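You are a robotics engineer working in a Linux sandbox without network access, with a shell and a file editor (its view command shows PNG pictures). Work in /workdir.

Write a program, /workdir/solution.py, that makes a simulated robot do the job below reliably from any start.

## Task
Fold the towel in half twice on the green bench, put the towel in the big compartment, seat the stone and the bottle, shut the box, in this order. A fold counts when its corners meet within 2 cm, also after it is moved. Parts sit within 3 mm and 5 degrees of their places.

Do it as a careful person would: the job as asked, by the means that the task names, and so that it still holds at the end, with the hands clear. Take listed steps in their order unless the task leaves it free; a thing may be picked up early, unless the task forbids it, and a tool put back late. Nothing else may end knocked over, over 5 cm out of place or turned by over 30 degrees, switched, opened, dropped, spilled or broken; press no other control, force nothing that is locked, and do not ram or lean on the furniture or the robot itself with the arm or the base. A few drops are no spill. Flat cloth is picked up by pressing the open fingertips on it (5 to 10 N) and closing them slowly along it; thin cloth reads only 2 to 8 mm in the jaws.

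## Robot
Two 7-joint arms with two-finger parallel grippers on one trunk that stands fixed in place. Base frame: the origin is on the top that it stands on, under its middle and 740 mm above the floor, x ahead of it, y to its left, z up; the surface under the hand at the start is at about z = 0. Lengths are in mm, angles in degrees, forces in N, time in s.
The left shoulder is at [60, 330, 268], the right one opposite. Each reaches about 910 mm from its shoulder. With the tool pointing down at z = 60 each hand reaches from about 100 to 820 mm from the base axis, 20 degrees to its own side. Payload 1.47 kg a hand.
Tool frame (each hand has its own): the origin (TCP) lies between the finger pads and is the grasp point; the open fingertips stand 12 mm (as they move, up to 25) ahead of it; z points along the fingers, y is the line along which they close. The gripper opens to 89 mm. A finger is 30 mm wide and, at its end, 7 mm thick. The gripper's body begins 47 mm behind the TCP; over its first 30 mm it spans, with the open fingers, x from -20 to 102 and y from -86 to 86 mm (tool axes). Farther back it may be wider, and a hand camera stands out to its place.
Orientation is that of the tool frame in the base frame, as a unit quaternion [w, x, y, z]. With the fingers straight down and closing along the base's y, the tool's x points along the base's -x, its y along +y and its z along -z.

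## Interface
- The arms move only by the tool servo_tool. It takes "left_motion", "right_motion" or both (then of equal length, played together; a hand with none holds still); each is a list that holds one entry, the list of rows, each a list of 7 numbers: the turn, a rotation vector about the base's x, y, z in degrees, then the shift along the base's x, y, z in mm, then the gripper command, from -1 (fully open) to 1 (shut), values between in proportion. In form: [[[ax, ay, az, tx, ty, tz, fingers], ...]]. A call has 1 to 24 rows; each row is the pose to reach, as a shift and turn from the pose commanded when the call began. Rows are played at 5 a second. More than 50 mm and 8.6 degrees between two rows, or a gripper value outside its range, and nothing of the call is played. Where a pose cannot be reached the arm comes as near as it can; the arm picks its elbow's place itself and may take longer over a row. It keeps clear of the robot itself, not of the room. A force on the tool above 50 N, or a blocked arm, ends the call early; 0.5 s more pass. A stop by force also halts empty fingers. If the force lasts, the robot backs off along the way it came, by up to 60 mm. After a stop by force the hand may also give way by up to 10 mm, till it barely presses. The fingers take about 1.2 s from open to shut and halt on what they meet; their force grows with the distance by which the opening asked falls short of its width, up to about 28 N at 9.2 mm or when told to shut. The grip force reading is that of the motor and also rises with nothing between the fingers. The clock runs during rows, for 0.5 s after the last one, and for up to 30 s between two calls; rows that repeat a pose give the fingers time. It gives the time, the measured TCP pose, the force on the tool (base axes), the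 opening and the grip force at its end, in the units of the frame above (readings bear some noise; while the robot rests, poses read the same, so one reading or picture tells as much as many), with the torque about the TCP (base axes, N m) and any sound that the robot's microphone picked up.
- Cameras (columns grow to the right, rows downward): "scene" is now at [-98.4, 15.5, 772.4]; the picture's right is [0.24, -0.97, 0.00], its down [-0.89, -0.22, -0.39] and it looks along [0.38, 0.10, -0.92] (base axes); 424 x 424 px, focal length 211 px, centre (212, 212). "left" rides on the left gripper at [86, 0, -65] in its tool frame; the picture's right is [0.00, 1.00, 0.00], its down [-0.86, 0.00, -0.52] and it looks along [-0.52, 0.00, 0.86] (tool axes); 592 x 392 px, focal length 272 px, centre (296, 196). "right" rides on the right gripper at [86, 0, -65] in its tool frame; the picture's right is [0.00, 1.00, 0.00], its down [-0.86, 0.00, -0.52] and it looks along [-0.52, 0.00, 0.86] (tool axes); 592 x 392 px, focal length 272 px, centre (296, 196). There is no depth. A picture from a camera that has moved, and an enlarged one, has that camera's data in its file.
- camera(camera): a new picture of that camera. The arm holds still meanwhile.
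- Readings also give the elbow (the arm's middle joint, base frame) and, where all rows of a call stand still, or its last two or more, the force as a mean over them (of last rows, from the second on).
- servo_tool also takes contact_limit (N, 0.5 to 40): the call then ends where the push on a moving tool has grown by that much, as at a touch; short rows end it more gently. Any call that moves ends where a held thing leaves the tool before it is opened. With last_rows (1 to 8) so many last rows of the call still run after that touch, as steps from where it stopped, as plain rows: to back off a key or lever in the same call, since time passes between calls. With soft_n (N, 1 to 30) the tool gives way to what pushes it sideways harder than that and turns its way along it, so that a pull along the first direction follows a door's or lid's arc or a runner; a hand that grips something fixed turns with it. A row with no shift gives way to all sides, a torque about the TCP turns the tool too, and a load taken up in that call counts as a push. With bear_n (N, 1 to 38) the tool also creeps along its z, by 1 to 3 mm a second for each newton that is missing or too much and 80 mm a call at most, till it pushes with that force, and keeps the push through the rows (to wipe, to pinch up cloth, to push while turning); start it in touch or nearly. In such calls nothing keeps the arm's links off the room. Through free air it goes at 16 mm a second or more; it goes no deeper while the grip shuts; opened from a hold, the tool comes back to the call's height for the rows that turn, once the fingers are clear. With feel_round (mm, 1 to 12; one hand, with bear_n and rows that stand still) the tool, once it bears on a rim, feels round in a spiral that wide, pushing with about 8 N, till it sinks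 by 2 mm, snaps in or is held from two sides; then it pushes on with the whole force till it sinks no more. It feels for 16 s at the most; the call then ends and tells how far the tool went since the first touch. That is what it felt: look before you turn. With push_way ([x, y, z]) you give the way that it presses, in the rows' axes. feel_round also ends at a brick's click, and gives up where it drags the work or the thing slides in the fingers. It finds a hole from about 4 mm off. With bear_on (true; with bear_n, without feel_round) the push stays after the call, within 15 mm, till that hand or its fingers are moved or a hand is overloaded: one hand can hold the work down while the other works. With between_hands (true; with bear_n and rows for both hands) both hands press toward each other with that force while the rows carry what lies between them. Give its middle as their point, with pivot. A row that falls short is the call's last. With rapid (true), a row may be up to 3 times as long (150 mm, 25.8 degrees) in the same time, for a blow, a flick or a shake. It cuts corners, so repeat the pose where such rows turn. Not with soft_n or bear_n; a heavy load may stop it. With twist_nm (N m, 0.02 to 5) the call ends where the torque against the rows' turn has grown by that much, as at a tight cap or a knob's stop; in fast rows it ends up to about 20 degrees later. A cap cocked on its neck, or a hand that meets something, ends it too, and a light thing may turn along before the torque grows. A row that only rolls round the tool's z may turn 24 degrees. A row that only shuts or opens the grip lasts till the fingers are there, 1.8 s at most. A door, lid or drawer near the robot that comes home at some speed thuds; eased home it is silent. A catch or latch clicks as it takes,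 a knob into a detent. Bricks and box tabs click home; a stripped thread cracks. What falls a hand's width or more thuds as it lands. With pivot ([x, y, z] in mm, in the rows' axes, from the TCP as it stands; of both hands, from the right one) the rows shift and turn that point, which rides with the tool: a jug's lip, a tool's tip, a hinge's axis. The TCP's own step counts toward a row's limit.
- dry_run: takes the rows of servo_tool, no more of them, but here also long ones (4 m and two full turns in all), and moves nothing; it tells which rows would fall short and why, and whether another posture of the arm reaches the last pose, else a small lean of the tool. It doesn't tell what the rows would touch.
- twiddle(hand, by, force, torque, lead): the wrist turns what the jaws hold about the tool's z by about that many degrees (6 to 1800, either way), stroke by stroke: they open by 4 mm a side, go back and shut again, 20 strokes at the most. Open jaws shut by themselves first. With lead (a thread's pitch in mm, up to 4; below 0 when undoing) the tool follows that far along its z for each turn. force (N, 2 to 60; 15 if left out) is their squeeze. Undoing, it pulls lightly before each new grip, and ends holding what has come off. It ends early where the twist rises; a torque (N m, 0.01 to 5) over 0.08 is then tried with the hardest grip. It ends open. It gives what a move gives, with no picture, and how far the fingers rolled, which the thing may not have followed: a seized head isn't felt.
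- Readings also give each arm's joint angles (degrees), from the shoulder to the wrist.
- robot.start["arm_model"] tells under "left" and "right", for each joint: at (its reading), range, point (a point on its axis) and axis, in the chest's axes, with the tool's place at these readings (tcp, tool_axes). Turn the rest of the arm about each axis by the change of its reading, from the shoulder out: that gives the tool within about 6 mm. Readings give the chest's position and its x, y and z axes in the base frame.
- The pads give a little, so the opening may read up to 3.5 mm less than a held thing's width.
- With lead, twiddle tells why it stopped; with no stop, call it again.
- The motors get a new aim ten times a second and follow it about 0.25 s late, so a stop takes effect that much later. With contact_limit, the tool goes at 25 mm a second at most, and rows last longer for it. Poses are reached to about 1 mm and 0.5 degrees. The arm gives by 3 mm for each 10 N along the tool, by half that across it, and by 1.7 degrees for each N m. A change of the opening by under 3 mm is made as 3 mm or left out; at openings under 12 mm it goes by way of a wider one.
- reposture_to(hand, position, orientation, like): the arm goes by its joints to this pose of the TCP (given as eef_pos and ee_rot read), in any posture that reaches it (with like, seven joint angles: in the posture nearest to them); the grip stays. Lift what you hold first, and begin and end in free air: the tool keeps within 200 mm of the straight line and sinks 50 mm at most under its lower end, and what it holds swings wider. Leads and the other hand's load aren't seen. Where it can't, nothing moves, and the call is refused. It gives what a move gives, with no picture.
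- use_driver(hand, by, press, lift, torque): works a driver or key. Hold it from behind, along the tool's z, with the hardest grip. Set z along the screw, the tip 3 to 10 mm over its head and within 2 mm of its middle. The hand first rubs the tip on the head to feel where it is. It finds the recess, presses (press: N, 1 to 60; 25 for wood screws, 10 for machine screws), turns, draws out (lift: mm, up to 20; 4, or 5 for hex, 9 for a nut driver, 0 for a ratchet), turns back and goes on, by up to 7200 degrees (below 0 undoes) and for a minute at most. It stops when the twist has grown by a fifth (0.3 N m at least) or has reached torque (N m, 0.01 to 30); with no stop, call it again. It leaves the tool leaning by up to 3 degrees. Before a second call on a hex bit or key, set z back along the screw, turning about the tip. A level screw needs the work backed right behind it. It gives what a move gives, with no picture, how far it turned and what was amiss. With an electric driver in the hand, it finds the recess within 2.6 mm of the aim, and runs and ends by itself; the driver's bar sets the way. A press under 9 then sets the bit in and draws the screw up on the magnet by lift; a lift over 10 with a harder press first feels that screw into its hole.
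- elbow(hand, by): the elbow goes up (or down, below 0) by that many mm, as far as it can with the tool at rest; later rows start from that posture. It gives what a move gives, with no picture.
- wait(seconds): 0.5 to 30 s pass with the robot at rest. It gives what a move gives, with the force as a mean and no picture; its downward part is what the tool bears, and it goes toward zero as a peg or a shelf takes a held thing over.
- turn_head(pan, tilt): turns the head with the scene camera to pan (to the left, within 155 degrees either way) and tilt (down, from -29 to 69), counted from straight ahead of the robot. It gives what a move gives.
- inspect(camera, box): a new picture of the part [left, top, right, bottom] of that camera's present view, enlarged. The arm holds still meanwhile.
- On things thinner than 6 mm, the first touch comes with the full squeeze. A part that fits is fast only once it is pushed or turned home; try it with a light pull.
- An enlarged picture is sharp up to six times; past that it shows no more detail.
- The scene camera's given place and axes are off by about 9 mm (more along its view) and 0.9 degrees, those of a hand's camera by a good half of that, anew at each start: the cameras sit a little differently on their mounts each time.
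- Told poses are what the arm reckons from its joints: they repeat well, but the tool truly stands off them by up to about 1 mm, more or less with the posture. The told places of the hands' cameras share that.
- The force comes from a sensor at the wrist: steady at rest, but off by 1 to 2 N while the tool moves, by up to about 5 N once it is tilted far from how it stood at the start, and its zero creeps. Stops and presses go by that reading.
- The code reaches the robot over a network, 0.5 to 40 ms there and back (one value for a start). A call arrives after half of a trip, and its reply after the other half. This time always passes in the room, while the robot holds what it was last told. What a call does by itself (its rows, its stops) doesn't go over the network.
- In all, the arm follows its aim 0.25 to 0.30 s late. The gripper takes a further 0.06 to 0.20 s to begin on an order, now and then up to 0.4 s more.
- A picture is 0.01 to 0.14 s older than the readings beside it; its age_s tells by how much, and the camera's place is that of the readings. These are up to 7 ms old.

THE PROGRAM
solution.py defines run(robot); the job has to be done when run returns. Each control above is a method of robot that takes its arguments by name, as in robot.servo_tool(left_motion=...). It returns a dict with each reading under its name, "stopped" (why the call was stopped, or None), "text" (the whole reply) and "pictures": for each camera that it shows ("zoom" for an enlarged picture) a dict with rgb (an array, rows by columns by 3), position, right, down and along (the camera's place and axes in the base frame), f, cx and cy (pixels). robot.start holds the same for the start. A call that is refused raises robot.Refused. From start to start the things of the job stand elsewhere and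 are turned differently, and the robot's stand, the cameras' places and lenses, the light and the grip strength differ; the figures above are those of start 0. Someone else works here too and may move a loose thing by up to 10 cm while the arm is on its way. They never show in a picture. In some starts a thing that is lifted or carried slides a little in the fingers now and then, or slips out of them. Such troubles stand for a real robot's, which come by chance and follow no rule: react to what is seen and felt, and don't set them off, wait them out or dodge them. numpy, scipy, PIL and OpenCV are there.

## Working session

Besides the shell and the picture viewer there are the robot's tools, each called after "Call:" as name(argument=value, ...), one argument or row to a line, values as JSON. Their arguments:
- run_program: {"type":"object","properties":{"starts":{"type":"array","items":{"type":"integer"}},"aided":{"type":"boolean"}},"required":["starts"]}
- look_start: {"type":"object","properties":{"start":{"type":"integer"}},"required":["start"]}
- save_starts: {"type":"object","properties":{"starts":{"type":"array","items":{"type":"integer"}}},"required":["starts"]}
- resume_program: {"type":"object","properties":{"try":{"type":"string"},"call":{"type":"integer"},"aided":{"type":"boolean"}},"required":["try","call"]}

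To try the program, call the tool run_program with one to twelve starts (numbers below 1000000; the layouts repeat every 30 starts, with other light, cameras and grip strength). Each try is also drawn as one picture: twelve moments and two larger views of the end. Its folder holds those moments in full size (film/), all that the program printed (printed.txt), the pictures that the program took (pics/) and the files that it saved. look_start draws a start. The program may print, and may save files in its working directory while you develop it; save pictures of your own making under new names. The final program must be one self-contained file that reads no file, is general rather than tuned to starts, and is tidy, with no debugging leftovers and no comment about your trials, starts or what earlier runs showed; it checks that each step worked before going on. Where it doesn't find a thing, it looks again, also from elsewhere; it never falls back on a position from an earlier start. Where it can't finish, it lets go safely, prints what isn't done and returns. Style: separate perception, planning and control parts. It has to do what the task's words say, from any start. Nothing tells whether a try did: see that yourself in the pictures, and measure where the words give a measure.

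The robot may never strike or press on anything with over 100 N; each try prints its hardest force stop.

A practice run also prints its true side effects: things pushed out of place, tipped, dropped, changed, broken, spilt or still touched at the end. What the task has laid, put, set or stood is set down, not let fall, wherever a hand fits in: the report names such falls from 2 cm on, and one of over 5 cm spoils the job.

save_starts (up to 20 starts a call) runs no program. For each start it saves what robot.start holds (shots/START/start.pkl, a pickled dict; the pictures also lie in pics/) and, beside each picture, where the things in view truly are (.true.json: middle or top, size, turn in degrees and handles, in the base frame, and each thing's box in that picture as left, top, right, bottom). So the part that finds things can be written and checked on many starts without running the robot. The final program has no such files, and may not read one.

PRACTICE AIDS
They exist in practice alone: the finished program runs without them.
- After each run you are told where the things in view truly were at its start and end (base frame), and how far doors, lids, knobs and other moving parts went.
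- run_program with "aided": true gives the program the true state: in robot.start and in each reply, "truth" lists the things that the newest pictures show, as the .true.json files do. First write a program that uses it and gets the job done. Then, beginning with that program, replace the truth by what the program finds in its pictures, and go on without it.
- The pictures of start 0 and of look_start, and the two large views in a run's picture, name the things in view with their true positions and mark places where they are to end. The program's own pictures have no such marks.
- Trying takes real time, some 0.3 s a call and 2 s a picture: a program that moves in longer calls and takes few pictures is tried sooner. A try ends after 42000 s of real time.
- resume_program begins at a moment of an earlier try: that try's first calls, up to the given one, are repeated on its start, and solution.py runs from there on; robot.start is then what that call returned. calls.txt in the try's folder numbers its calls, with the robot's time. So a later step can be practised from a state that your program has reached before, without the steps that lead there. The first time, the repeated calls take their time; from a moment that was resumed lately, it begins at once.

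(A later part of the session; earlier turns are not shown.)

```bash
cd /workdir && cat src/j_folder.py src/k_job.py
```

```text
class Folder:
    """Handles the towel. `stroke` is the last one that laid it down, at the frame `station`."""

    def __init__(self, place, packer):
        self.place, self.arms, self.eyes, self.packer = place, place.arms, place.eyes, packer
        self.planner = StrokePlanner(place.room, place.things["box"])
        self.stance = self.state = self.stroke = self.station = self.middle = None
        self.failed_bites, self.shifts_made = [], 0

    @property
    def hands(self):
        return [jaw.hand for jaw in self.stance]

    @property
    def joints(self):
        return {hand: self.arms.joints(hand) for hand in self.hands}

    @property
    def holding(self):
        return [self.arms.holds_cloth(hand) for hand in self.hands]

    @property
    def loose(self):
        return {name: thing.prism for name, thing in self.place.things.items() if name in SEATS}

    def _check_grip(self):
        if not all(self.holding):
            raise Trouble("the towel is not in the fingers")

    def _see(self, hand):
        return Towel([self.eyes.look(hand)], self.place.bench)

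    def _play(self, states, openings=None, **options):
        openings = [self.arms.opening[self.hands[0]]] * len(states) if openings is None else openings
        paths = {jaw.hand: [jaw.pose(state[index], max(opening, 3.0)) for state, opening in zip(states, openings)]
                 for index, jaw in enumerate(self.stance)}
        touched = self.arms.play(paths, dict.fromkeys(paths, openings), lenient=True, **options)
        self.state = states[-1].copy()
        return touched

    def _glide(self, states, step, settle=0, **options):
        return self._play([*glide([self.state, *states], step), *[states[-1]] * settle], **options)

    def _at_height(self, height):
        return np.c_[self.state[:, :3], np.full(len(self.state), height), self.state[:, 4]]

    def _tip_height(self):
        return self.arms.pose(self.hands[0]).outward([0, 0, tip_length(0.0)])[2]

    def _choose(self, holds):
        """The best course for one of the holds, with the loose things taken out of its way."""
        place = self.place
        covered = [name for name, prism in self.loose.items() if place.towel.depth_inside(prism.centre) > 0]
        spots = self.failed_bites + [self.loose[name].centre for name in covered] * 3
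        holds = [replace(hold, cost=hold.cost + 25 * sum(norm(bite[:2] - spot) < 35 for bite in hold.bites for spot in spots))
                 for hold in holds]
        for course in self.planner.courses(holds, place.towel, self.loose, self.shifts_made):
            approach = plan_approach(course, place.room.without(*SEATS))
            if approach is not None:
                for name in SEATS:
                    if name not in covered:
                        self._clear(name, course)
                return course, approach
        raise Trouble("the hands do not get at the towel")

    def _clear(self, name, course):
        place = self.place
        berth = BERTH[name] if course.stroke.kind in ("spread", "pinch") else BERTH[name] / 4
        for _ in range(6):
            if name not in place.things or course.sweeps(place.towel, place.things[name].prism.lattice(15)).min() > berth:
                return
            with contextlib.suppress(Trouble):
                place.measure(name)
                self.packer.put_aside(name, lambda thing: plan_parking(thing, course, place.towel, place.room))

    def _touch(self, frames, rub):
        """Brings the fingertips down on the cloth. Returns the force and the moment on the first hand just before."""
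        self._glide([rub.state(frames, rub.first, 44.0)], 20.0, settle=3)
        idle = self.arms.load(self.hands[0])
        self._glide([rub.state(frames, rub.first)], 6.0, contact_limit=6.0)
        tips = [self.arms.pose(jaw.hand).point - jaw.pose(state, rub.first).point for jaw, state in zip(self.stance, self.state)]
        if np.max(tips, axis=0)[2] > 14:
            raise Trouble("the fingers met something under the towel")
        return idle

    def _level(self, frames, rub, idle):
        """Tilts a jaw till both of its fingers press. Returns the rub with that tilt."""
        for _ in range(4):
            self._play([rub.state(frames, rub.first, 2.0)] * 4, bear_n=rub.force)
            force, moment = self.arms.load(self.hands[0]) - idle
            moment = moment + np.cross(tip_length(rub.first) * UP, force)
            on_heel = moment[:2] @ left_of(direction(frames[0, 2])) / max(force[2], 2.0) / (rub.first / 2 + 3.5)
            note("level", rub.trim, on_heel, force[2])
            if abs(on_heel) < 0.4:
                break
            rub = replace(rub, trim=rub.trim - np.degrees(0.6 * np.clip(on_heel, -1.2, 1.2) / (rub.first + 7)))
        return rub

    def _rub(self, frames, rub):
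        self._play([rub.state(frames, opening) for opening in rub.openings], rub.openings, bear_n=rub.force)

    def _aim_pinch(self, course):
        """Looks at the corner from just over it. Returns the frames for the pinch."""
        bite, way = course.carry[0][0, :3], course.stroke.side
        tip = placed(bite, -PINCH_ROOM, -way * PINCH_INSET, 45 * way)
        corner = self._see(self.hands[0]).corner_near(tip[:2], tip[2], 15.0)
        if corner is None:
            raise Trouble("the towel is not where it was")
        frame = next(hold.bites[0] for hold in pinching_holds(corner.frame, corner.spread) if hold.stroke == course.stroke)
        tw(f"pinch {corner.point - tip[:2]} {corner.spread:.0f} {wrap(frame[2] - bite[2]):.0f}", frame)
        return np.r_[frame[:2], bite[2] + wrap(frame[2] - bite[2])][None]

    def _take_hold(self, course, approach):
        arms, place, rub, (jaw,) = self.arms, self.place, BITES[course.stroke.kind], course.stance
        place.rest(other(jaw.hand))
        place.rise(jaw.hand)
        arms.grip({jaw.hand: rub.first})
        place.go(jaw.hand, approach)
        self.stance, self.state = course.stance, course.carry[0] + [0, 0, 0, 75.0, 0]
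        arms.move({jaw.hand: jaw.pose(self.state[0], rub.first)}, step=20.0, settle=1)
        frames = self._aim_pinch(course) if course.meeting else course.carry[0][:, :3]
        idle = self._touch(frames, rub)
        if not place.towel.is_seen_by(self.eyes.look(jaw.hand)):
            raise Trouble("the towel is not where it was")
        if course.stroke is not SHIFT:
            self._rub(frames, self._level(frames, rub, idle) if course.stroke.kind in ("flip", "stow") else rub)
            self._play([self.state] * 3)
            peek2("bitten", self); tw("bitten", frames[0])
            note("bitten", [(arms.width(hand), arms.reply[hand + "_gripper_force"]) for hand in self.hands])
            self._check_grip()
            if max(map(arms.width, self.hands)) > 20:
                raise Trouble("the fingers hold more than cloth")

    def _slide(self, course):
        """Slides the towel over the bench."""
        start = course.carry[0][0, :3]
        self._play([self._at_height(2.0)] * 3, bear_n=6.0)
        self._glide(course.lay, 12.0, settle=1, bear_n=6.0)
        self.middle = moved(np.r_[self.place.towel.prism.centre, 0.0], start, course.station)[:2]
        self.station = self.stroke and moved(self.station, start, course.station)
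        self.shifts_made += 1

    def _release(self, stroke):
        """Opens the jaws, rising so that a tilted one does not dig in, and lifts them off."""
        (opening, back), parts = stroke.release, np.linspace(0, 1, 7)[1:]
        rise = np.abs(np.sin(np.radians(self.state[:, 4:]))) * (opening / 2, 0.0)
        self._play([np.c_[placed(self.state, -back * part), self.state[:, 3:] + rise * part] for part in parts], opening * parts)
        self._glide([self._at_height(70.0)], 15.0)

    def _lift(self, course):
        """Lifts what was bitten; lays it back if a layer of the halved towel stays behind."""
        if course.stroke.kind == "flip":
            bite, way = course.carry[0][0, :3], course.carry[1:12]
            self._glide(way, 32.0, settle=2)
            patch = Rect(bite[:2], bite[2], (16.0, 16.0)).lattice(4)
            behind = share_of(self.eyes.look(self.hands[0]), "towel", at_height(patch, 1.0))
            tw(f"peeled {behind:.2f}", bite)
            if behind > 0.5:
                self._glide(way[::-1], 24.0)
                self._play([BITES["flip"].state(bite[None], opening, 10.0) for opening in range(0, 56, 11)], range(0, 56, 11))
                raise Trouble("a layer of the towel stayed behind")
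        self._glide(course.carry[12 if course.stroke.kind == "flip" else 1:], 32.0, settle=2)

    def _spread(self, course):
        """Draws the hanging towel out over the bench."""
        self._glide(course.lay, 20.0, settle=1)
        self._check_grip()
        self._release(SPREAD)
        return SPREAD, course.station

    def _aim_halving(self, station):
        """The station that suits the corners on the bench, or None unless the hands' cameras show both lying flat."""
        sights = [self._see(hand) for hand in self.hands]
        corners = [next(filter(None, (towel.corner_near(tips[:2], tips[2], 80.0) for towel in towels)), None)
                   for tips, towels in zip(HALVE.tips(station), (sights, sights[::-1]))]
        note("resting", [c and (Rect(station[:2], station[2], (0, 0)).inward(c.point), round(c.spread), round(c.merit, 2)) for c in corners]); tw("resting", station)
        if None in corners or abs(norm(corners[0].point - corners[1].point) - TOWEL_SIDE) > 12:
            return None
        left, right = (corner.point for corner in corners)
        return np.r_[(left + right) / 2, station[2] + wrap(heading(left_of(right - left)) - station[2])]

    def _stretch(self):
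        """Moves the hands apart till the hem between them is taut. Returns how far apart they are then."""
        apart, tensions = at_height(unit(self.state[:, :2] - self.state[::-1, :2]), 0.0), []
        for _ in range(16):
            self._play([self.state + np.c_[1.25 * apart, np.zeros((2, 2))]] * 3)
            tensions.append(-np.mean([self.arms.force(hand) @ way for hand, way in zip(self.hands, apart)]))
            if tensions[-1] - min(tensions[-4:]) > 1.0:
                break
        note("SPAN", norm(self.state[0, :2] - self.state[1, :2]), np.round(tensions, 1))
        return norm(self.state[0, :2] - self.state[1, :2]) - 2.0

    def _spread_from_air(self, hand, top):
        """Draws out on the bench a towel that hangs from a hand near `top`."""
        jaw, state = Jaw(hand, SIDES[hand]), np.array([[*top[:2], 180.0, 420.0, 20.0]])
        self.place.steer(hand, jaw.pose(state[0]))
        self.stance, self.state = (jaw,), state
        course = self.planner.onward(SPREAD, self.stance, [state], self.joints, self.loose, dread=20.0)
        if course is None:
            raise Trouble("there is no room to lay the towel down")
        self._lift(course)
        return self._spread(course)

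    def _halve(self, pinch):
        """Lays the lower half on the bench and the held corners on its corners."""
        unfurler = Unfurler(self.place, pinch.meeting)
        try:
            depth = unfurler.unfurl()
        except Trouble:
            return self._spread_from_air(unfurler.give_up(), pinch.meeting.top)
        return self._halve2(pinch.sequel, pinch.meeting.runner, depth)

    def _halve2(self, course, runner, depth):
        stash(self, course, depth)
        self.stance, self.state = course.stance, course.carry[0]
        self.arms.move({jaw.hand: jaw.pose(state) for jaw, state in zip(self.stance, self.state)}, step=20.0, settle=2, lenient=True)
        inset = TOWEL_SIDE - HOLDER_GRIP[1] - self._stretch()
        grips = [(depth, inset) if hand == runner else HOLDER_GRIP for hand in self.hands]
        states = halving_states(course, course.station, grips)
        self._glide([spanned(state, norm(states[0][0, :2] - states[0][1, :2])) for state in course.carry[1:-1]] + states[:1], 28.0, settle=5)
        peek2("hang", self)
        for tries_left in (2, 1, 0):
            self._glide(states[1:5], 22.0, settle=1)
            self._check_grip()
            peek2("lay", self)
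            station = self._aim_halving(course.station)
            if station is not None or not tries_left:
                break
            self._glide([states[2], states[1] + [0, 0, 0, 40, 0]], 28.0, settle=5)
        station = course.station if station is None else station
        for key, step in ((5, 18.0), (6, 16.0), (7, 10.0)):
            self._glide([halving_states(course, station, grips)[key]], step, settle=1)
            self._check_grip()
            better = self._aim_halving(station) if key == 5 else None
            station = station if better is None else better
        peek2("down", self); tw("down", station)
        self._play([self.state] * 4, [5.0, 10.0, 14.0, 14.0])
        self._glide([np.c_[placed(self.state, -22.0), self.state[:, 3:] + (2.0, 0.0)]], 6.0)
        self._glide([self._at_height(70.0)], 15.0)
        peek2("off", self); tw("halved", station)
        return HALVE, station

    def _hover(self, frame, rub):
        self._glide([rub.state(frame[None], rub.first, 60.0)], 30.0)
        self._play([self.state], [rub.first])

    def _feel(self, frame):
        """Pats a spot with the shut fingertips. Returns the height at which they come to rest."""
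        self._hover(frame, PAT)
        self._touch(frame[None], PAT)
        self._play([self._at_height(self._tip_height())] * 5, bear_n=PAT.force)
        height = self._tip_height()
        self._glide([self._at_height(60.0)], 30.0)
        return height

    def _flip(self, course):
        """Lays the held end on the other one, following that if it slides, and wipes it flat."""
        stroke, hand = course.stroke, self.hands[0]
        self._check_grip()
        tips = self._see(hand).square_corner(*stroke.tips(course.station))
        station = placed(np.r_[tips[:2], course.station[2]], -stroke.length)
        along, height, tilt = stroke.way[-1]
        self._glide([stroke.state(placed(station, 0.0, -FLIP_AIM[1] * stroke.side), along - FLIP_AIM[0] - 15, height + 28, tilt)], 14.0)
        for _ in range(3):
            self._glide([stroke.state(placed(station, 0.0, -FLIP_AIM[1] * stroke.side), along - FLIP_AIM[0], height, tilt)], 14.0, settle=1)
            self._check_grip()
            slid = -self._see(hand).edge_ahead(placed(station, stroke.length, *stroke.offsets, 180.0), 60.0)
            tw(f"landed {slid:.0f}", placed(station, stroke.length))
            if slid < 3.0:
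                break
            station = placed(station, min(slid, 20.0))
        self._release(stroke)
        self._hover(placed(station, stroke.length - 85.0, 45.0 * stroke.side), WIPE)
        self.eyes.look(hand); tw("released", placed(station, stroke.length))
        frames = self.state[:, :3]
        self._touch(frames, WIPE)
        self._rub(frames, WIPE)
        self._glide([self._at_height(80.0)], 20.0)
        station = placed(np.r_[self._see(hand).square_corner(tips)[:2], station[2]], -stroke.length)
        tw("wiped", placed(station, stroke.length))
        peek2("flipped", self)
        return stroke, station

    def _stow(self, course):
        tw("carried", self.state[0]); peek2("carried", self)
        self._glide(course.lay, 16.0, settle=1)
        self._check_grip()
        tw("laid", course.station)
        self._release(STOW)
        self.eyes.look(self.hands[0]); tw("released", course.station)
        peek2("stowed", self)
        return STOW, course.station

    def let_go(self):
        """Opens the fingers close over whatever is under them and takes the hands up."""
        arms = self.arms
        if not self.stance:
            return
        hands, self.stance = [hand for hand in HANDS if hand in self.hands or arms.holds_cloth(hand)], None
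        for hand in hands:
            if arms.holds_cloth(hand) and arms.aim[hand].point[2] > 60:
                with contextlib.suppress(Trouble):
                    arms.move({hand: arms.aim[hand].at(50.0)}, step=10.0, lenient=True, contact_limit=6.0)
        if min(arms.opening[hand] for hand in hands) < 30:
            arms.grip(dict.fromkeys(hands, 56.0), rows=4)
        middle = np.mean([arms.aim[hand].point for hand in hands], axis=0)
        with contextlib.suppress(Trouble):
            arms.move({hand: arms.aim[hand].shifted(max(100 - middle[2], 1.0) * UP) for hand in hands}, step=20.0, lenient=True)
            arms.move({hand: arms.aim[hand].shifted(25 * UP + 20 * unit(arms.aim[hand].point - middle)) for hand in hands}, lenient=True)

    def find_holds(self):
        """Looks at the towel. Returns the holds that take it further: to the next fold if the last one is good."""
        near, self.middle = self.middle, None
        towel = self.place.find_towel(near)
        holds = folded_holds(towel, self.stroke, self.station) if self.stroke and self.stroke.kind in ("halve", "flip") else []
        return holds or unfolding_holds(towel)

    def make(self, holds):
        """Makes the stroke of the best of these holds, or slides the towel to where it can be made."""
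        course, approach = self._choose(holds)
        note("COURSE", course.stroke, course.stance, course.cost, course.carry[0][:, :3].round().tolist(), course.station)
        self.failed_bites += list(course.carry[0][:, :2])
        try:
            self._take_hold(course, approach)
            if course.stroke is SHIFT:
                self._slide(course)
            else:
                self._lift(course)
                self.stroke, self.station = {"pinch": self._halve, "flip": self._flip, "stow": self._stow, "spread": self._spread}[course.stroke.kind](course)
                self.middle, self.shifts_made = self.stroke.middle(self.station), 0
            self.failed_bites = []
        finally:
            self.let_go()


# ======================================================================================
# The job
# ======================================================================================

def pack_towel(place, packer):
    folder = Folder(place, packer)
    for _ in range(30):
        persist(lambda: folder.make(folder.find_holds()), 8)
        if folder.stroke is STOW:
            place.towel = None
            return
    raise Trouble("its folds did not come out neat")


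def run(robot):
    place = Workplace(robot)
    packer = Packer(place)
    steps = {"find the things": lambda: persist(place.survey, 3),
             "fold the towel and put it in the box": lambda: pack_towel(place, packer),
             "seat the stone": lambda: persist(lambda: packer.seat("stone"), 12),
             "seat the bottle": lambda: persist(lambda: packer.seat("bottle"), 12),
             "shut the box": lambda: persist(lambda: packer.seat("lid"), 12)}
    for index, step in enumerate(steps.values()):
        try:
            step()
        except Trouble as trouble:
            print(f"Not done: {'; '.join(list(steps)[index:])} ({trouble}).")
            break
    with contextlib.suppress(Trouble):
        place.rest(*HANDS)
```

```bash
cd /workdir && cat src/h_control.py
```

```text
# ======================================================================================
# Control
# ======================================================================================

def persist(step, tries):
    """Repeats a step, which looks anew each time, till it goes through."""
    for tries_left in range(tries - 1, -1, -1):
        try:
            return step()
        except Trouble:
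            if not tries_left:
                raise


class Arms:
    """Moves the arms and keeps the last readings and the commanded poses."""

    ROWS_PER_CALL = 21

    def __init__(self, robot):
        self.robot = robot
        self.reply = robot.start
        self.aim = {hand: self.pose(hand) for hand in HANDS}
        self.opening = {hand: min(self.width(hand) + 0.1, FULL_OPENING) for hand in HANDS}
        self.refused = []

    def pose(self, hand):
        w, x, y, z = self.reply[f"{hand}_ee_rot"]
        return Pose(np.array(self.reply[f"{hand}_eef_pos"], float), Rotation.from_quat([x, y, z, w]).as_matrix())

    def joints(self, hand):
        return np.array(self.reply[f"{hand}_joint angles"], float) * JOINT_SIGNS[hand]

    def width(self, hand):
        return float(self.reply[f"{hand}_grip_width"])

    def holds_cloth(self, hand):
        return self.opening[hand] < 1 and self.width(hand) > 0.8

    def force(self, hand):
        return np.array(self.reply[f"{hand}_wrist_force"], float)

    def load(self, hand):
        """The force on the tool and the moment about its origin, in N and N mm."""
        return np.array([self.reply[f"{hand}_wrist_force"], self.reply[f"{hand}_moment"]], float) * [[1], [1000]]

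    def _rows(self, hand, poses, openings):
        """The rows for these poses; a hand that has fallen behind catches up over several of them."""
        aim, last, rows = self.aim[hand], self.aim[hand], []
        for pose, opening in zip(poses, openings):
            shift, swing = pose.point - last.point, turn_vector(pose.axes @ last.axes.T)
            part = 1 / max(1.0, norm(shift) / 49.0, norm(swing) / 8.5)
            last = Pose(last.point + part * shift, turn_matrix(part * swing) @ last.axes)
            rows.append([*turn_vector(last.axes @ aim.axes.T), *(last.point - aim.point), np.clip(1 - 2 * opening / FULL_OPENING, -1, 1)])
        return [np.array(rows).tolist()]

    def play(self, paths, openings=None, lenient=False, **options):
        """Plays a list of poses for each given hand. Returns whether a touch that was asked for ended it.

        With `lenient` the hands go on when something leaves their fingers or they fall a little short of a pose.
        """
        count = max(len(path) for path in paths.values())
        paths = {hand: list(path) + [path[-1]] * (count - len(path)) for hand, path in paths.items()}
        grips = {hand: np.broadcast_to((openings or self.opening)[hand], count) for hand in paths}
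        first = 0
        while first < count:
            part = slice(first, min(first + self.ROWS_PER_CALL, count))
            motions = {f"{hand}_motion": self._rows(hand, paths[hand][part], grips[hand][part]) for hand in paths}
            try:
                self.reply = self.robot.servo_tool(**motions, **options)
            except self.robot.Refused as refusal:
                raise Trouble(f"a move was refused: {refusal}")
            stopped = self.reply["stopped"] or ""
            hitch = re.search(r"row (\d+).*left the tool", stopped) if stopped else re.search(r"out of reach.*?row (\d+)", self.reply["text"])
            first = min(first + max(int(hitch[1]), 1), part.stop) if hitch else part.stop
            for hand in paths:
                self.opening[hand] = float(grips[hand][first - 1])
                lost = stopped or hitch or "bear_n" in options or "soft_n" in options
                self.aim[hand] = self.pose(hand) if lost else paths[hand][first - 1]
            if "as much as was asked" in stopped or "feel_round" in options:
                return True
            near = all(norm(self.pose(hand).point - paths[hand][first - 1].point) < (80 if stopped else 30) for hand in paths)
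            if (stopped or hitch) and not (lenient and hitch and near):
                raise Trouble(stopped or "out of reach")
        return False

    def move(self, goals, step=45.0, settle=0, **options):
        """Takes the given hands on straight ways to their goals, all arriving together."""
        count = max(len(straight(self.aim[hand], goal, step)) for hand, goal in goals.items())
        return self.play({hand: straight(self.aim[hand], goal, count=count) + [goal] * settle
                          for hand, goal in goals.items()}, **options)

    def shift(self, hand, shift, **options):
        return self.move({hand: self.aim[hand].shifted(shift)}, **options)

    def settle(self, hand, goal):
        """Moves to `goal` and takes up what the arm falls short of it."""
        self.move({hand: goal}, settle=1)
        pose = self.pose(hand)
        self.move({hand: Pose(2 * goal.point - pose.point, goal.axes @ pose.axes.T @ goal.axes)}, settle=1)

    def grip(self, openings, rows=1):
        ramps = {hand: np.linspace(self.opening[hand], opening, rows + 1)[1:] for hand, opening in openings.items()}
        self.play({hand: [self.aim[hand]] * rows for hand in openings}, ramps, lenient=True)

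    def open(self, hand):
        if self.opening[hand] < FULL_OPENING - 0.5:
            self.grip({hand: FULL_OPENING})

    def reposture(self, hand, joints):
        pose = arm_chain(hand, joints)[2]
        x, y, z, w = Rotation.from_matrix(pose.axes).as_quat()
        try:
            self.reply = self.robot.reposture_to(hand=hand, position=pose.point.tolist(), orientation=[w, x, y, z],
                                                 like=(joints * JOINT_SIGNS[hand]).tolist())
        except self.robot.Refused as refusal:
            self.refused.append((hand, joints))
            raise Trouble(f"a posture was refused: {refusal}")
        arrived = norm(self.pose(hand).point - pose.point) < 4.0
        self.aim[hand] = pose if arrived else self.pose(hand)
        if self.reply["stopped"] or not arrived:
            raise Trouble(self.reply["stopped"] or "the arm did not reach its posture")

    def wait(self, seconds):
        self.reply = self.robot.wait(seconds=seconds)


class Eyes:
    """Takes the pictures and learns how the cameras sit on their mounts."""

    def __init__(self, arms):
        self.arms = arms
        self.mounts = {name: [] for name in (*HANDS, "scene")}
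        self.last = {}

    def _view(self, name, picture):
        mount = np.median(self.mounts[name], axis=0) if self.mounts[name] else np.zeros(6)
        return View(picture, mount, self.last[name].bench_tint if name in self.last else None)

    def look(self, name):
        view = self._view(name, self.arms.robot.camera(camera=name)["pictures"][name])
        if name in HANDS and self.arms.width(name) > FULL_OPENING - 1 and len(self.mounts[name]) < 7:
            mount = hand_camera_mount(view, self.arms.pose(name), self.arms.width(name))
            if mount is not None:
                self.mounts[name].append(mount)
                view = view.mounted(np.median(self.mounts[name], axis=0))
        self.last[name] = view
        return view

    def turn_head(self, pan, tilt):
        self.arms.reply = self.arms.robot.turn_head(pan=float(pan), tilt=tilt)
        return self.look("scene")

    def enlarge(self, name, points):
        """A new picture of that part of a camera's last view in which these points lie."""
        whole = self.last[name]
        pixels, size = whole.project(points), np.array(whole.rgb.shape[1::-1])
        sides = size * min((np.ptp(pixels, axis=0) / size).max(), 1.0)
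        first = ((pixels.min(0) + pixels.max(0) - sides) / 2).clip(0, size - sides)
        box = [int(value) for value in (*first, *(first + sides))]
        return self._view(name, self.arms.robot.inspect(camera=name, box=box)["pictures"]["zoom"])


class Workplace:
    """Keeps what is known about the bench and takes the hands safely about it."""

    def __init__(self, robot):
        self.arms = Arms(robot)
        self.eyes = Eyes(self.arms)
        self.bench = self.wall = self.towel = None
        self.things = {}

    @property
    def room(self):
        prisms = {name: thing.prism for name, thing in self.things.items()}
        if self.towel is not None:
            prisms["towel"] = self.towel.prism
        point, normal = self.wall
        return Room(self.bench, [(point + normal * (20.0 if self.eyes.mounts["scene"] else 50.0), normal)], prisms,
                    self.arms.refused)

    def _route(self, hand, joints, load=None):
        arms = self.arms
        room = self.room.without(load.name) if load else self.room
        points = arms.pose(hand).inward(load.skin) if load else None

        def gap_of(postures):
            return posture_gap(hand, postures, room, arms.joints(other(hand)), arms.width(hand), points)

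        route = find_route(hand, arms.joints(hand), joints, gap_of, room)
        if route is None:
            arms.refused.append((hand, joints))
            raise Trouble(f"no clear way for the {hand} arm")
        return route

    def go(self, hand, joints, load=None):
        if np.abs(joints - self.arms.joints(hand)).max() > 1.0:
            for posture in self._route(hand, joints, load):
                self.arms.reposture(hand, posture)

    @staticmethod
    def _posture(hand, pose):
        joints = upright_posture(hand, pose)
        if joint_slack(joints) < 0:
            raise Trouble(f"the {hand} arm cannot take that pose")
        return joints

    def travel(self, hand, pose, load=None):
        self.go(hand, self._posture(hand, pose), load)

    def steer(self, hand, pose):
        """Like `travel`, but slowly and with the tool led all along its way."""
        route = [self.arms.joints(hand), *self._route(hand, self._posture(hand, pose))]
        if len(route) > 2: note("STEER detour", hand, np.round(route))
        way = np.concatenate([np.linspace(start, goal, int(norm(goal - start) / 7) + 2)[1:] for start, goal in zip(route, route[1:])])
        self.arms.play({hand: [arm_chain(hand, joints)[2] for joints in way] + [pose] * 2}, lenient=True)

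    def rise(self, *hands):
        """Takes the hands up from the bench, round whatever part of the robot is over them."""
        for _ in range(3):
            low = {hand: self.arms.aim[hand].at(125.0) for hand in hands if self.arms.aim[hand].point[2] < 115.0}
            try:
                return low and self.arms.move(low)
            except Trouble:
                for hand in low:
                    self._give_way(hand)

    def rest(self, *hands):
        """Takes the hands out of the way; where one is in the other's way, it parts them first."""
        self.rise(*hands)
        order = sorted(hands, key=lambda hand: norm(self.arms.aim[hand].point - SHOULDER[hand]))
        for tries_left in range(5, -1, -1):
            try:
                for hand in order:
                    self.go(hand, resting_posture(hand))
                return
            except Trouble:
                self.arms.refused[:] = [(arm, joints) for arm, joints in self.arms.refused if (joints != resting_posture(arm)).any()]
                if not tries_left:
                    raise
                self._give_way(hand)
                order = [other(hand), hand]

    def _give_way(self, hand):
        """Rights a hand and shifts it a little, the way that gives its arm the most room."""
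        arms, aim = self.arms, self.arms.aim[hand]
        axes = turn_matrix(35 * np.cross(UP, aim.axes[:, 2])) @ aim.axes
        goals = [Pose(aim.point + 40 * unit(way), axes) for way in itertools.product((-1, 0, 1), (-1, 0, 1), (0, 1))]
        postures = np.array([follow(hand, arms.joints(hand), [goal])[0] for goal in goals])
        margins = np.minimum(arm_margin(hand, postures, self.room.without("towel").with_open_box(), arms.width(hand)),
                             arms_gap({hand: postures, other(hand): arms.joints(other(hand))}) - 33)
        with contextlib.suppress(Trouble):
            arms.move({hand: goals[margins.argmax()]}, step=15.0, lenient=True)

    def _aim_camera(self, target, distance, avoid=None):
        """Points a hand's camera at a target from well away from the point `avoid`. Returns the hand, or None."""
        for hand in sorted(HANDS * 2, key=lambda hand: abs(norm(target - SHOULDER[hand]) - 480)):
            joints = looking_posture(hand, target, distance, self.room, self.arms.joints(hand), avoid)
            if joints is not None:
                self.rest(other(hand))
                self.rise(hand)
                with contextlib.suppress(Trouble):
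                    self.go(hand, joints)
                    self.arms.open(hand)
                    return hand
        self.rest(*HANDS)
        self.overlook()
        return None

    def overlook(self):
        return self.eyes.turn_head(self.bench.centre[1] / 15 if self.bench else 0.0, 62.0)

    def look_at(self, target, distance=340.0, avoid=None):
        hand = self._aim_camera(target, distance, avoid)
        return self.eyes.look(hand) if hand else self.eyes.enlarge("scene", target + drum(200, 0, 40))

    def scan(self, points, distance):
        """Three enlarged pictures of some points from a row of places, and then one of all that is round them."""
        arms, target = self.arms, (points.min(0) + points.max(0)) / 2
        hand = self._aim_camera(target, distance) or self._aim_camera(target, 400.0)
        if hand is None:
            raise Trouble("no hand gets a look at the towel")
        whole, start = self.eyes.look(hand), arms.aim[hand]
        shifts = np.linspace(-0.38, 0.38, 11)[:, None] * distance * start.axes[:, 1]
        ends = []
        for way in (shifts[5::-1], shifts[5:]):
            postures = follow(hand, arms.joints(hand), [start.shifted(shift) for shift in way])
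            gaps = posture_gap(hand, postures, self.room, arms.joints(other(hand)))
            ends.append(way[np.cumprod(np.minimum(posture_margin(hand, postures, self.room), gaps - 10)[1:] > 0).sum()])
        views = []
        for shift in np.linspace(*ends, 3)[[0, 2, 1]]:
            arms.move({hand: start.shifted(shift)}, settle=2, lenient=True)
            views.append(self.eyes.enlarge(hand, points - shift))
        return views + [whole]

    def _note(self, views, names):
        """Notes where the views show the named things."""
        found = [find_thing(view, name, self.bench) for view in views for name in names]
        for thing, _ in sorted(found, key=lambda match: -match[1]):
            if thing and thing.name not in self.things and all(
                    known.prism.distance(thing.centre) > 0 for known in self.things.values()):
                self.things[thing.name] = turn_insert_ahead(views, thing) if thing.name == "box" else thing

    def search(self, names, looks):
        """Looks for things anew: with the head, then with the hands wherever the bare bench has not been seen."""
        for name in names:
            self.things.pop(name, None)
        self.rest(*HANDS)
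        self.overlook()
        views = overview = [self.eyes.enlarge("scene", at_height(self.bench.outward((along, 0.0)), 0.0) + drum(330, 0, 40))
                            for along in (-290.0, 0.0, 290.0)]
        unseen = replace(self.bench, size=np.subtract(self.bench.size, 60)).lattice(20)
        for looks_left in range(looks, -1, -1):
            self._note(views, [name for name in names if name not in self.things])
            for view in views:
                points = at_height(unseen, 0.0)
                unseen = unseen[(view.sample(view.material("bench"), view.project(points)) < 0.5) | (view.pixel_size(points) > 2.4)]
            hidden = unseen[self.room.without("towel").clearance(unseen) > 12]
            if set(names) <= set(self.things) or not len(hidden) or not looks_left:
                break
            near = norm(hidden[:, None] - hidden) < 130
            spot = hidden[near[near.sum(1).argmax()]].mean(0)
            views = [self.look_at(at_height(spot, 0.0))]
            unseen = unseen[norm(unseen - spot) > 110]
        return overview

    def measure(self, name):
        """Looks at a thing from near by; searches the bench, the box and the lid if it is not where it was."""
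        if name not in self.things or not self._look_round(self.things[name]):
            last = self.things.get(name)
            self.search([name], 10)
            guesses = [self.things[name]] if name in self.things else []
            guesses += [Thing(name, standing(prism.centre, last.yaw if last else 0.0))
                        for prism in self.room.without(name, "stone", "bottle").prisms.values()]
            if not any(self._look_round(guess) for guess in guesses):
                raise Trouble(f"the {name} was not found")
        return self.things[name]

    def _look_round(self, guess):
        """Looks for a thing near a guess, from two sides if need be. Returns whether it is found."""
        name, target = guess.name, at_height(guess.centre, 20.0)
        distance = 340.0 if name in ("box", "lid") else 270.0
        views = []
        for _ in range(2):
            views.append(self.look_at(target, distance, views[0].pose.point if views else None))
            if self.recognise(views[-1], guess):
                return True
        thing = name != "box" and locate_roughly(views, name, guess.centre, guess.yaw)
        if thing:
            self.things[name] = thing
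        return bool(thing)

    def recognise(self, view, guess):
        """Notes where a view shows a thing lying on the bare bench near a guess. Returns whether it does."""
        name = guess.name
        thing, support = fit_thing([view], name, (*guess.centre, guess.yaw), standing if guess.upright else lying)
        if support < 0.6 or not looks_right(view, thing):
            thing, _ = find_thing(view, name, disc(guess.centre, 250.0))
        others = self.room.without(name, "towel", "stone", "bottle").prisms.values() if name != "box" else ()
        if thing is None or any(prism.distance(thing.prism.lattice(20)).min() < -6 for prism in others):
            return False
        self.things[name] = turn_insert_ahead([view], thing) if name == "box" else thing
        return True

    def find_towel(self, near=None):
        """Looks at the towel till nearly all of its outline has been seen against the bench, and then scans it."""
        if near is None:
            self.rest(*HANDS)
            near = Towel([self.overlook()], self.bench).prism.centre
        views = []
        for _ in range(3):
            views.append(self.look_at(at_height(near, 0.0), 500.0, views[-1].pose.point if views else None))
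            self.towel = Towel(views, self.bench)
            if (~self.towel.free).sum() < 60:
                break
            near = (self.towel.prism.centre + self.towel.outline[~self.towel.free].mean(0)) / 2
        self._note(views, [name for name in SEATS if name not in self.things])
        rim = self.towel.outline + 25 * unit(self.towel.outline - self.towel.prism.centre)
        distance = np.clip(1.15 * norm(np.array(self.towel.prism.size)), 360.0, 500.0)
        self.towel = Towel(self.scan(at_height(rim, 5.0), distance) + views * (len(views) > 1), self.bench)
        return self.towel

    def _learn_mount(self, hand):
        """Shows a hand's camera its open fingers before one background after another."""
        self.arms.open(hand)
        for wrist in (0.0, 100.0, -100.0, 50.0, -50.0):
            if len(self.eyes.mounts[hand]) < 3:
                self.go(hand, np.r_[resting_posture(hand)[:6], wrist])
                self.eyes.look(hand)
        self.rest(hand)

    def survey(self):
        self.bench, self.wall = find_bench(self.overlook())
        self.rest(*HANDS)
        for hand in HANDS:
            self._learn_mount(hand)
        self.bench, self.wall = find_bench(self.overlook())
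        overview = self.search(["box", "lid"], 5)
        self.eyes.mounts["scene"] = [scene_camera_mount(overview, [self.measure("lid"), self.measure("box")])]
        self.eyes.last["scene"] = self.eyes.last["scene"].mounted(self.eyes.mounts["scene"][0])
        self.bench, self.wall = find_bench(self.eyes.last["scene"])
        self.search(["stone", "bottle"], 5)
```

```bash
cd /workdir && python3 dev/sa.py "bitten|rH|rL|patt" 186; python3 dev/sa.py "bitten|rel|patt" 185; python3 - <<'E'
import pickle,glob
f=sorted(glob.glob('/workdir/runs/186_start10/v*.pkl'))[-1]
d=pickle.load(open(f,'rb'))
for t in d['truth']:
    if t['name']=='towel': print(t)
E
```

```text
186_0 pre 0,-4 1,-2 6,-6 | bit (11,46,7) 4,2,4 4,2,17 28,2,31 =42 w12.8 | rL_ (-70,70,7) -4,3,16 7,10,18 9,9,19 =23 | pat (-76,62,7) -1,11,0 9,18,5 13,18,9 =24 w7.3 | rH_ (-41,58,7) -21,8,0 -32,5,10 -32,8,19 =38 | pat (-46,57,7) -23,12,3 -28,15,10 -26,16,17 =35
186_2 pre 2,2 -5,-1 9,-4 | bit (17,39,12) 1,1,4 3,4,16 10,2,10 =17 w4.0 | rH_ (-57,67,7) -5,3,2 -15,3,5 -4,2,10 =16 | pat (-58,68,7) -5,2,2 -14,3,5 -3,2,10 =16 w5.2 | rL_ (5,43,7) -66,27,0 -75,25,3 -71,35,19 =82 | pat (5,43,7) -68,27,0 -78,30,3 -75,35,10 =84 w5.6 | rH_ (4,39,7) -66,40,0 -82,27,1 -82,38,10 =91 | pat (4,39,7) -80,31,0 -94,40,1 -92,40,2 =102
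186_3 pre -1,9 -5,3 8,6 | bit (11,36,5) -3,6,13 2,4,25 13,14,31 =37 w12.0 | rH_ (136,126,18) 0,3,-3 -214,-68,-11 -197,-59,-11 =226 | pat (136,127,18) 0,3,-3 -214,-69,-11 -199,-59,-10 =226
186_4 pre 0,-1 2,1 9,-3 | bit (14,45,9) 1,3,3 0,2,14 30,-1,30 =42 w12.1 | rL_ (-68,76,7) -6,-2,0 -10,-1,1 -5,-1,7 =11 | pat (-68,76,7) -6,-2,0 -11,-1,1 -6,0,6 =11 w6.5 | rH_ (-54,72,7) -8,0,0 -22,-10,0 -26,-3,9 =27 | pat (-58,74,7) -10,2,0 -22,6,0 -20,11,5 =23 w11.2 | rL_ (-68,73,15) -1,0,-8 -19,6,-8 -17,10,-6 =22 | pat (-80,72,7) -9,-3,0 -20,5,0 -19,9,4 =22
186_5 
186_6 
186_7 pre -3,-3 -8,7 -6,3 | bit (19,39,1) -2,-7,7 -4,5,20 -3,2,28 =28 w6.8 | rH_ (31,42,7) -83,24,0 -99,31,0 -108,23,2 =110 | pat (31,42,7) -83,24,0 -100,30,0 -108,22,3 =111
186_8 pre 2,-3 4,3 11,3 | bit (11,47,6) 2,0,4 -1,2,13 9,5,28 =30 w11.9 | rL_ (-93,63,7) 3,-3,2 6,5,9 32,10,26 =42 | pat (-95,64,7) 3,-3,2 6,5,5 39,12,7 =41 w4.8 | rH_ (12,79,7) 0,1,2 -81,-17,0 -52,0,35 =84 | pat (12,79,7) 0,1,2 -65,-40,12 -58,0,7 =78 w9.2 | rL_ (32,79,7) -2,0,1 -123,-44,0 -107,-7,17 =131 | pat (32,79,7) -2,0,1 -126,-42,0 -116,-3,8 =133
186_10 pre -1,-4 2,-1 8,-3 | bit (13,42,6) 2,-1,3 2,1,11 13,0,26 =29 w12.8 | rH_ (-74,72,7) -3,-5,1 -1,-1,2 5,-2,7 =10 | pat (-75,72,7) -2,-5,1 -1,0,3 4,-1,7 =9 w6.4 | rL_ (42,57,7) -114,20,0 -117,21,1 -110,16,11 =119 | pat (42,57,7) -113,21,0 -119,21,2 -117,13,14 =120
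186_12 pre 1,2 -31,-18 -12,-9 | bit (24,47,1) 2,1,2 -6,-24,23 -3,-20,32 =38 w6.8 | rL_ (101,-14,1) -1,-12,0 -165,82,13 -161,85,17 =189 | pat (101,-14,1) -1,-12,0 -165,83,7 -161,86,12 =190
186_15 pre 2,-1 3,3 13,4 | bit (13,41,8) 3,4,5 2,7,11 12,10,24 =29 w12.1 | rH_ (42,68,11) -16,27,10 -97,9,-4 -93,7,-2 =98 | pat (42,68,11) -16,27,10 -97,9,-4 -93,7,-2 =98
186_16 pre 0,-1 6,-1 12,-4 | bit (12,38,1) 1,1,4 11,4,31 16,6,19 =33 w8.4 | rL_ (-93,64,7) 1,-1,3 5,2,13 29,5,11 =32 | pat (-93,65,7) -1,-1,2 1,0,15 30,4,9 =32 w2.4 | rH_ (19,76,7) 0,0,2 12,-33,4 -78,-4,0 =94 | pat (19,76,7) 0,0,2 14,-31,4 -81,-5,0 =99
185_0 pre 0,-5 6,3 12,4 | bit (-1,42,1) 10,-12,5 8,3,18 21,23,39 =50 w4.4 | rel (-57,60,7) 1,-8,2 5,6,3 6,9,6 =18 | pat (-57,62,7) 2,-10,2 4,7,0 6,10,0 =20
185_2 pre 2,8 -4,1 10,10 | bit (19,42,4) -7,1,16 -6,-1,18 8,9,33 =35 w12.4 | rel (-43,64,7) -28,3,11 -29,-2,13 -24,7,15 =31 | pat (-42,63,7) -30,6,7 -31,0,9 -26,8,10 =32
185_3 pre -2,-6 1,-1 7,-6 | bit (0,49,7) 4,-4,12 -1,3,9 28,22,39 =53 w4.8 | rel (-67,64,7) -5,-3,0 -1,9,0 6,13,10 =22 | pat (-67,66,7) -6,2,2 1,14,0 9,14,3 =20
185_4 pre -4,-5 7,-7 0,2 | bit (7,48,1) 0,-2,0 25,18,45 7,8,36 =56 w5.6 | rel (-52,62,7) -12,2,0 -4,5,19 -9,10,16 =21 | pat (-52,61,7) -12,5,0 -4,7,5 -9,14,2 =16
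185_5 pre -2,0 -6,-4 3,0 | bit (8,41,1) -3,-3,0 4,-1,21 19,11,38 =46 w10.3 | rel (-1,47,7) -68,20,0 -68,17,2 -63,32,6 =71 | pat (-1,47,7) -68,21,0 -69,18,2 -64,33,5 =72
185_6 pre -5,-6 -6,-6 -1,-2 | bit (11,40,3) 4,-9,-2 7,-1,7 7,11,36 =43 w8.5 | rel (-61,61,7) -1,2,6 -3,5,12 0,7,29 =30 | pat (-55,54,7) -12,5,0 -11,12,2 -8,15,12 =21
185_7 pre -2,-5 -5,8 -3,5 | bit (0,51,1) 3,0,16 3,16,29 24,22,31 =45 w7.6 | rel (-62,55,7) -4,0,2 -9,18,0 3,18,1 =20 | pat (-61,53,7) -5,4,1 -9,22,0 3,22,2 =24
185_8 pre 0,-2 8,3 16,1 | bit (12,33,8) -5,-6,0 -7,14,21 -2,37,28 =51 w6.8 | rel (-54,41,15) -10,3,-2 -9,21,4 -1,32,8 =32 | pat (-54,37,12) -10,7,-2 -7,26,-5 0,34,-4 =33
185_10 pre 0,1 3,3 13,2 | bit (14,46,5) 0,2,3 -1,2,14 14,5,31 =35 w10.4 | rel (-62,68,7) -2,1,2 1,4,4 4,3,12 =13 | pat (-64,69,7) -1,-1,2 1,3,3 6,3,8 =10
185_12 pre -2,3 -35,-13 -24,-6 | bit (22,72,1) -1,2,2 -27,-26,13 -21,-12,13 =40 w2.5 | rel (100,-55,1) 0,-5,1 -144,125,7 -141,130,7 =196 | pat (100,-55,1) 0,-5,1 -144,126,6 -141,131,6 =196
185_15 pre -2,4 -8,-2 3,2 | bit (0,51,1) -1,-3,4 -2,-10,12 11,17,37 =42 w7.3 | rel (-59,60,7) -6,-1,1 -10,-7,9 -5,7,12 =16 | pat (-59,61,7) -6,3,2 -10,-3,3 -4,10,5 =14
185_16 pre 0,-2 -5,-12 5,2 | bit (5,57,1) 0,-2,14 -3,-3,16 13,15,27 =34 w6.0 | rel (-60,70,7) -5,5,2 -9,-9,4 3,5,20 =25 | pat (-60,72,7) -3,6,2 -9,-7,3 0,5,8 =16
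{'name': 'towel', 'centre': [226.0, 141.0, 16.0], 'corners': [[137.0, 103.0, 24.0], [276.0, 58.0, 18.0], [320.0, 199.0, 9.0], [182.0, 244.0, 11.0]], 'top_z': 35.0, 'own_corners': [[312.0, 200.0, 21.0], [260.0, 95.0, 7.0], [318.0, 194.0, 7.0], [320.0, 199.0, 9.0]], 'lies_open': 0.25}
```

```bash
cd /workdir && cat dev/fs.py dev/e70.py && ls runs/186_start7/*.png runs/185_start8/*.png | xargs -n1 basename | tr '\n' ' ' && python3 dev/fs.py bitten:-1,carried,released,patted 185_start0 185_start8 185_start2 186_start7 186_start15
```

```text
import sys,glob,cv2,numpy as np
# fs.py "tag:idx,tag:idx" RUN...
rows=[]
for r in sys.argv[2:]:
    row=[]
    for t in sys.argv[1].split(','):
        t,i=(t.split(':')+['0'])[:2]; fs=sorted(glob.glob(f'/workdir/runs/{r}/f[0-9]*_{t}.png'))
        im=cv2.imread(fs[int(i)]) if len(fs)>int(i) else np.zeros((256,256,3),np.uint8)
        if not row: cv2.putText(im,r.replace('start',''),(150,20),0,.6,(0,255,255))
        row.append(im)
    rows.append(np.hstack(row))
k=max(1,7//len(row)); rows+=[0*rows[0]]*(-len(rows)%k)
cv2.imwrite('/workdir/dev/m.png',np.vstack([np.hstack(rows[i:i+k]) for i in range(0,len(rows),k)]))
WIDE = START in (0, 3, 4, 6, 8, 15)
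FIRST = 70.0 if WIDE else 56.0; PIN = FIRST - 10
LANE = 75.0 if START % 4 in (0, 3) else 55.0
BITES["stow"] = Rub(FIRST, 0.0, 0.55, 4.0, 8.0)
Stroke.frames = lambda s, st, along: [placed(st, along, o) for o in s.offsets]
_way, _lifts, _rel = Stroke.way.fget, Stroke.lifts.fget, Stroke.release.fget
Stroke.way = property(lambda s: ((125.0, 215.0), (120.0, 155.0), (70.0, 112.0), (15.0, 75.0), (PIN - 68, 34.0), (PIN - 76, 14.0)) if s.kind == 'stow' else _way(s))
Stroke.lifts = property(lambda s: ((25.0, 0.0, 70.0), (85.0, 0.0, 130.0), (100.0, 0.0, 215.0)) if s.kind == 'stow' else _lifts(s))
Stroke.release = property(lambda s: (PIN, PIN / 2) if s.kind == 'stow' else _rel(s))
def end_hold(tips, side): return Hold(STOW, [placed(placed(tips, 0., 0., 45 * side), PIN - FIRST / 2, -side * LANE)])
_nh = Stroke.next_holds
Stroke.next_holds = lambda s, fr: [end_hold(*s.tips(fr), s.side)] if s.kind == 'flip' else _nh(s, fr)
_fh = folded_holds
def folded_holds(towel, stroke, station):
    h = _fh(towel, stroke, station); _S['side'] = stroke.side
    return [end_hold(placed(placed(h[0].bites[0], 0., 0., -90.), -TIPS_DEPTH), stroke.side)] if h and stroke.kind == 'flip' else h
_ff = StrokePlanner._free_frames
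def _ff1(s, stroke):
    a, b, c = _ff(s, stroke); return (a - [0, 0, 45.] if stroke is STOW else a), b, c
StrokePlanner._free_frames = _ff1
def _stow(self, course):
    st = course.station; side = _S['side']
    tw("carried", self.state[0]); peek2("carried", self)
    self._glide([np.c_[placed(s, 0., side * (75 - LANE)), s[:, 3:]] for s in course.lay], 16.0, settle=1)
    self._check_grip()
    self.eyes.look(self.hands[0]); tw("laid", st)
    self._release(STOW); peek2("released", self); tw("released", st)
    fr = placed(st, -45., side * 50.)[None]; self._glide([PAT.state(fr, 0., 80.)], 20.); self._play([self.state], [0.])
    self._glide([PAT.state(fr, 0., 45.)], 20.); self._glide([PAT.state(fr, 0., 10.)], 6., contact_limit=6.)
    self._glide([self._at_height(80.0)], 15.0); peek2("patted", self); tw("patted", st)
    return STOW, st
Folder._stow = _stow
LIMIT = 900
f01_bitten.png f02_offer.png f03_around.png f04_hang.png f05_ran.png f06_two.png f07_lay.png f08_lay.png f09_down.png f10_down.png f11_off.png f12_off.png f13_bitten.png f14_flipped.png f15_bitten.png f16_carried.png f17_released.png f18_patted.png film.png strip.png f01_bitten.png f02_offer.png f03_around.png f04_hang.png f05_ran.png f06_two.png f07_lay.png f08_lay.png f09_down.png f10_down.png f11_off.png f12_off.png f13_bitten.png f14_flipped.png f15_bitten.png f16_carried.png f17_released.png f18_patted.png film.png strip.png 
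```

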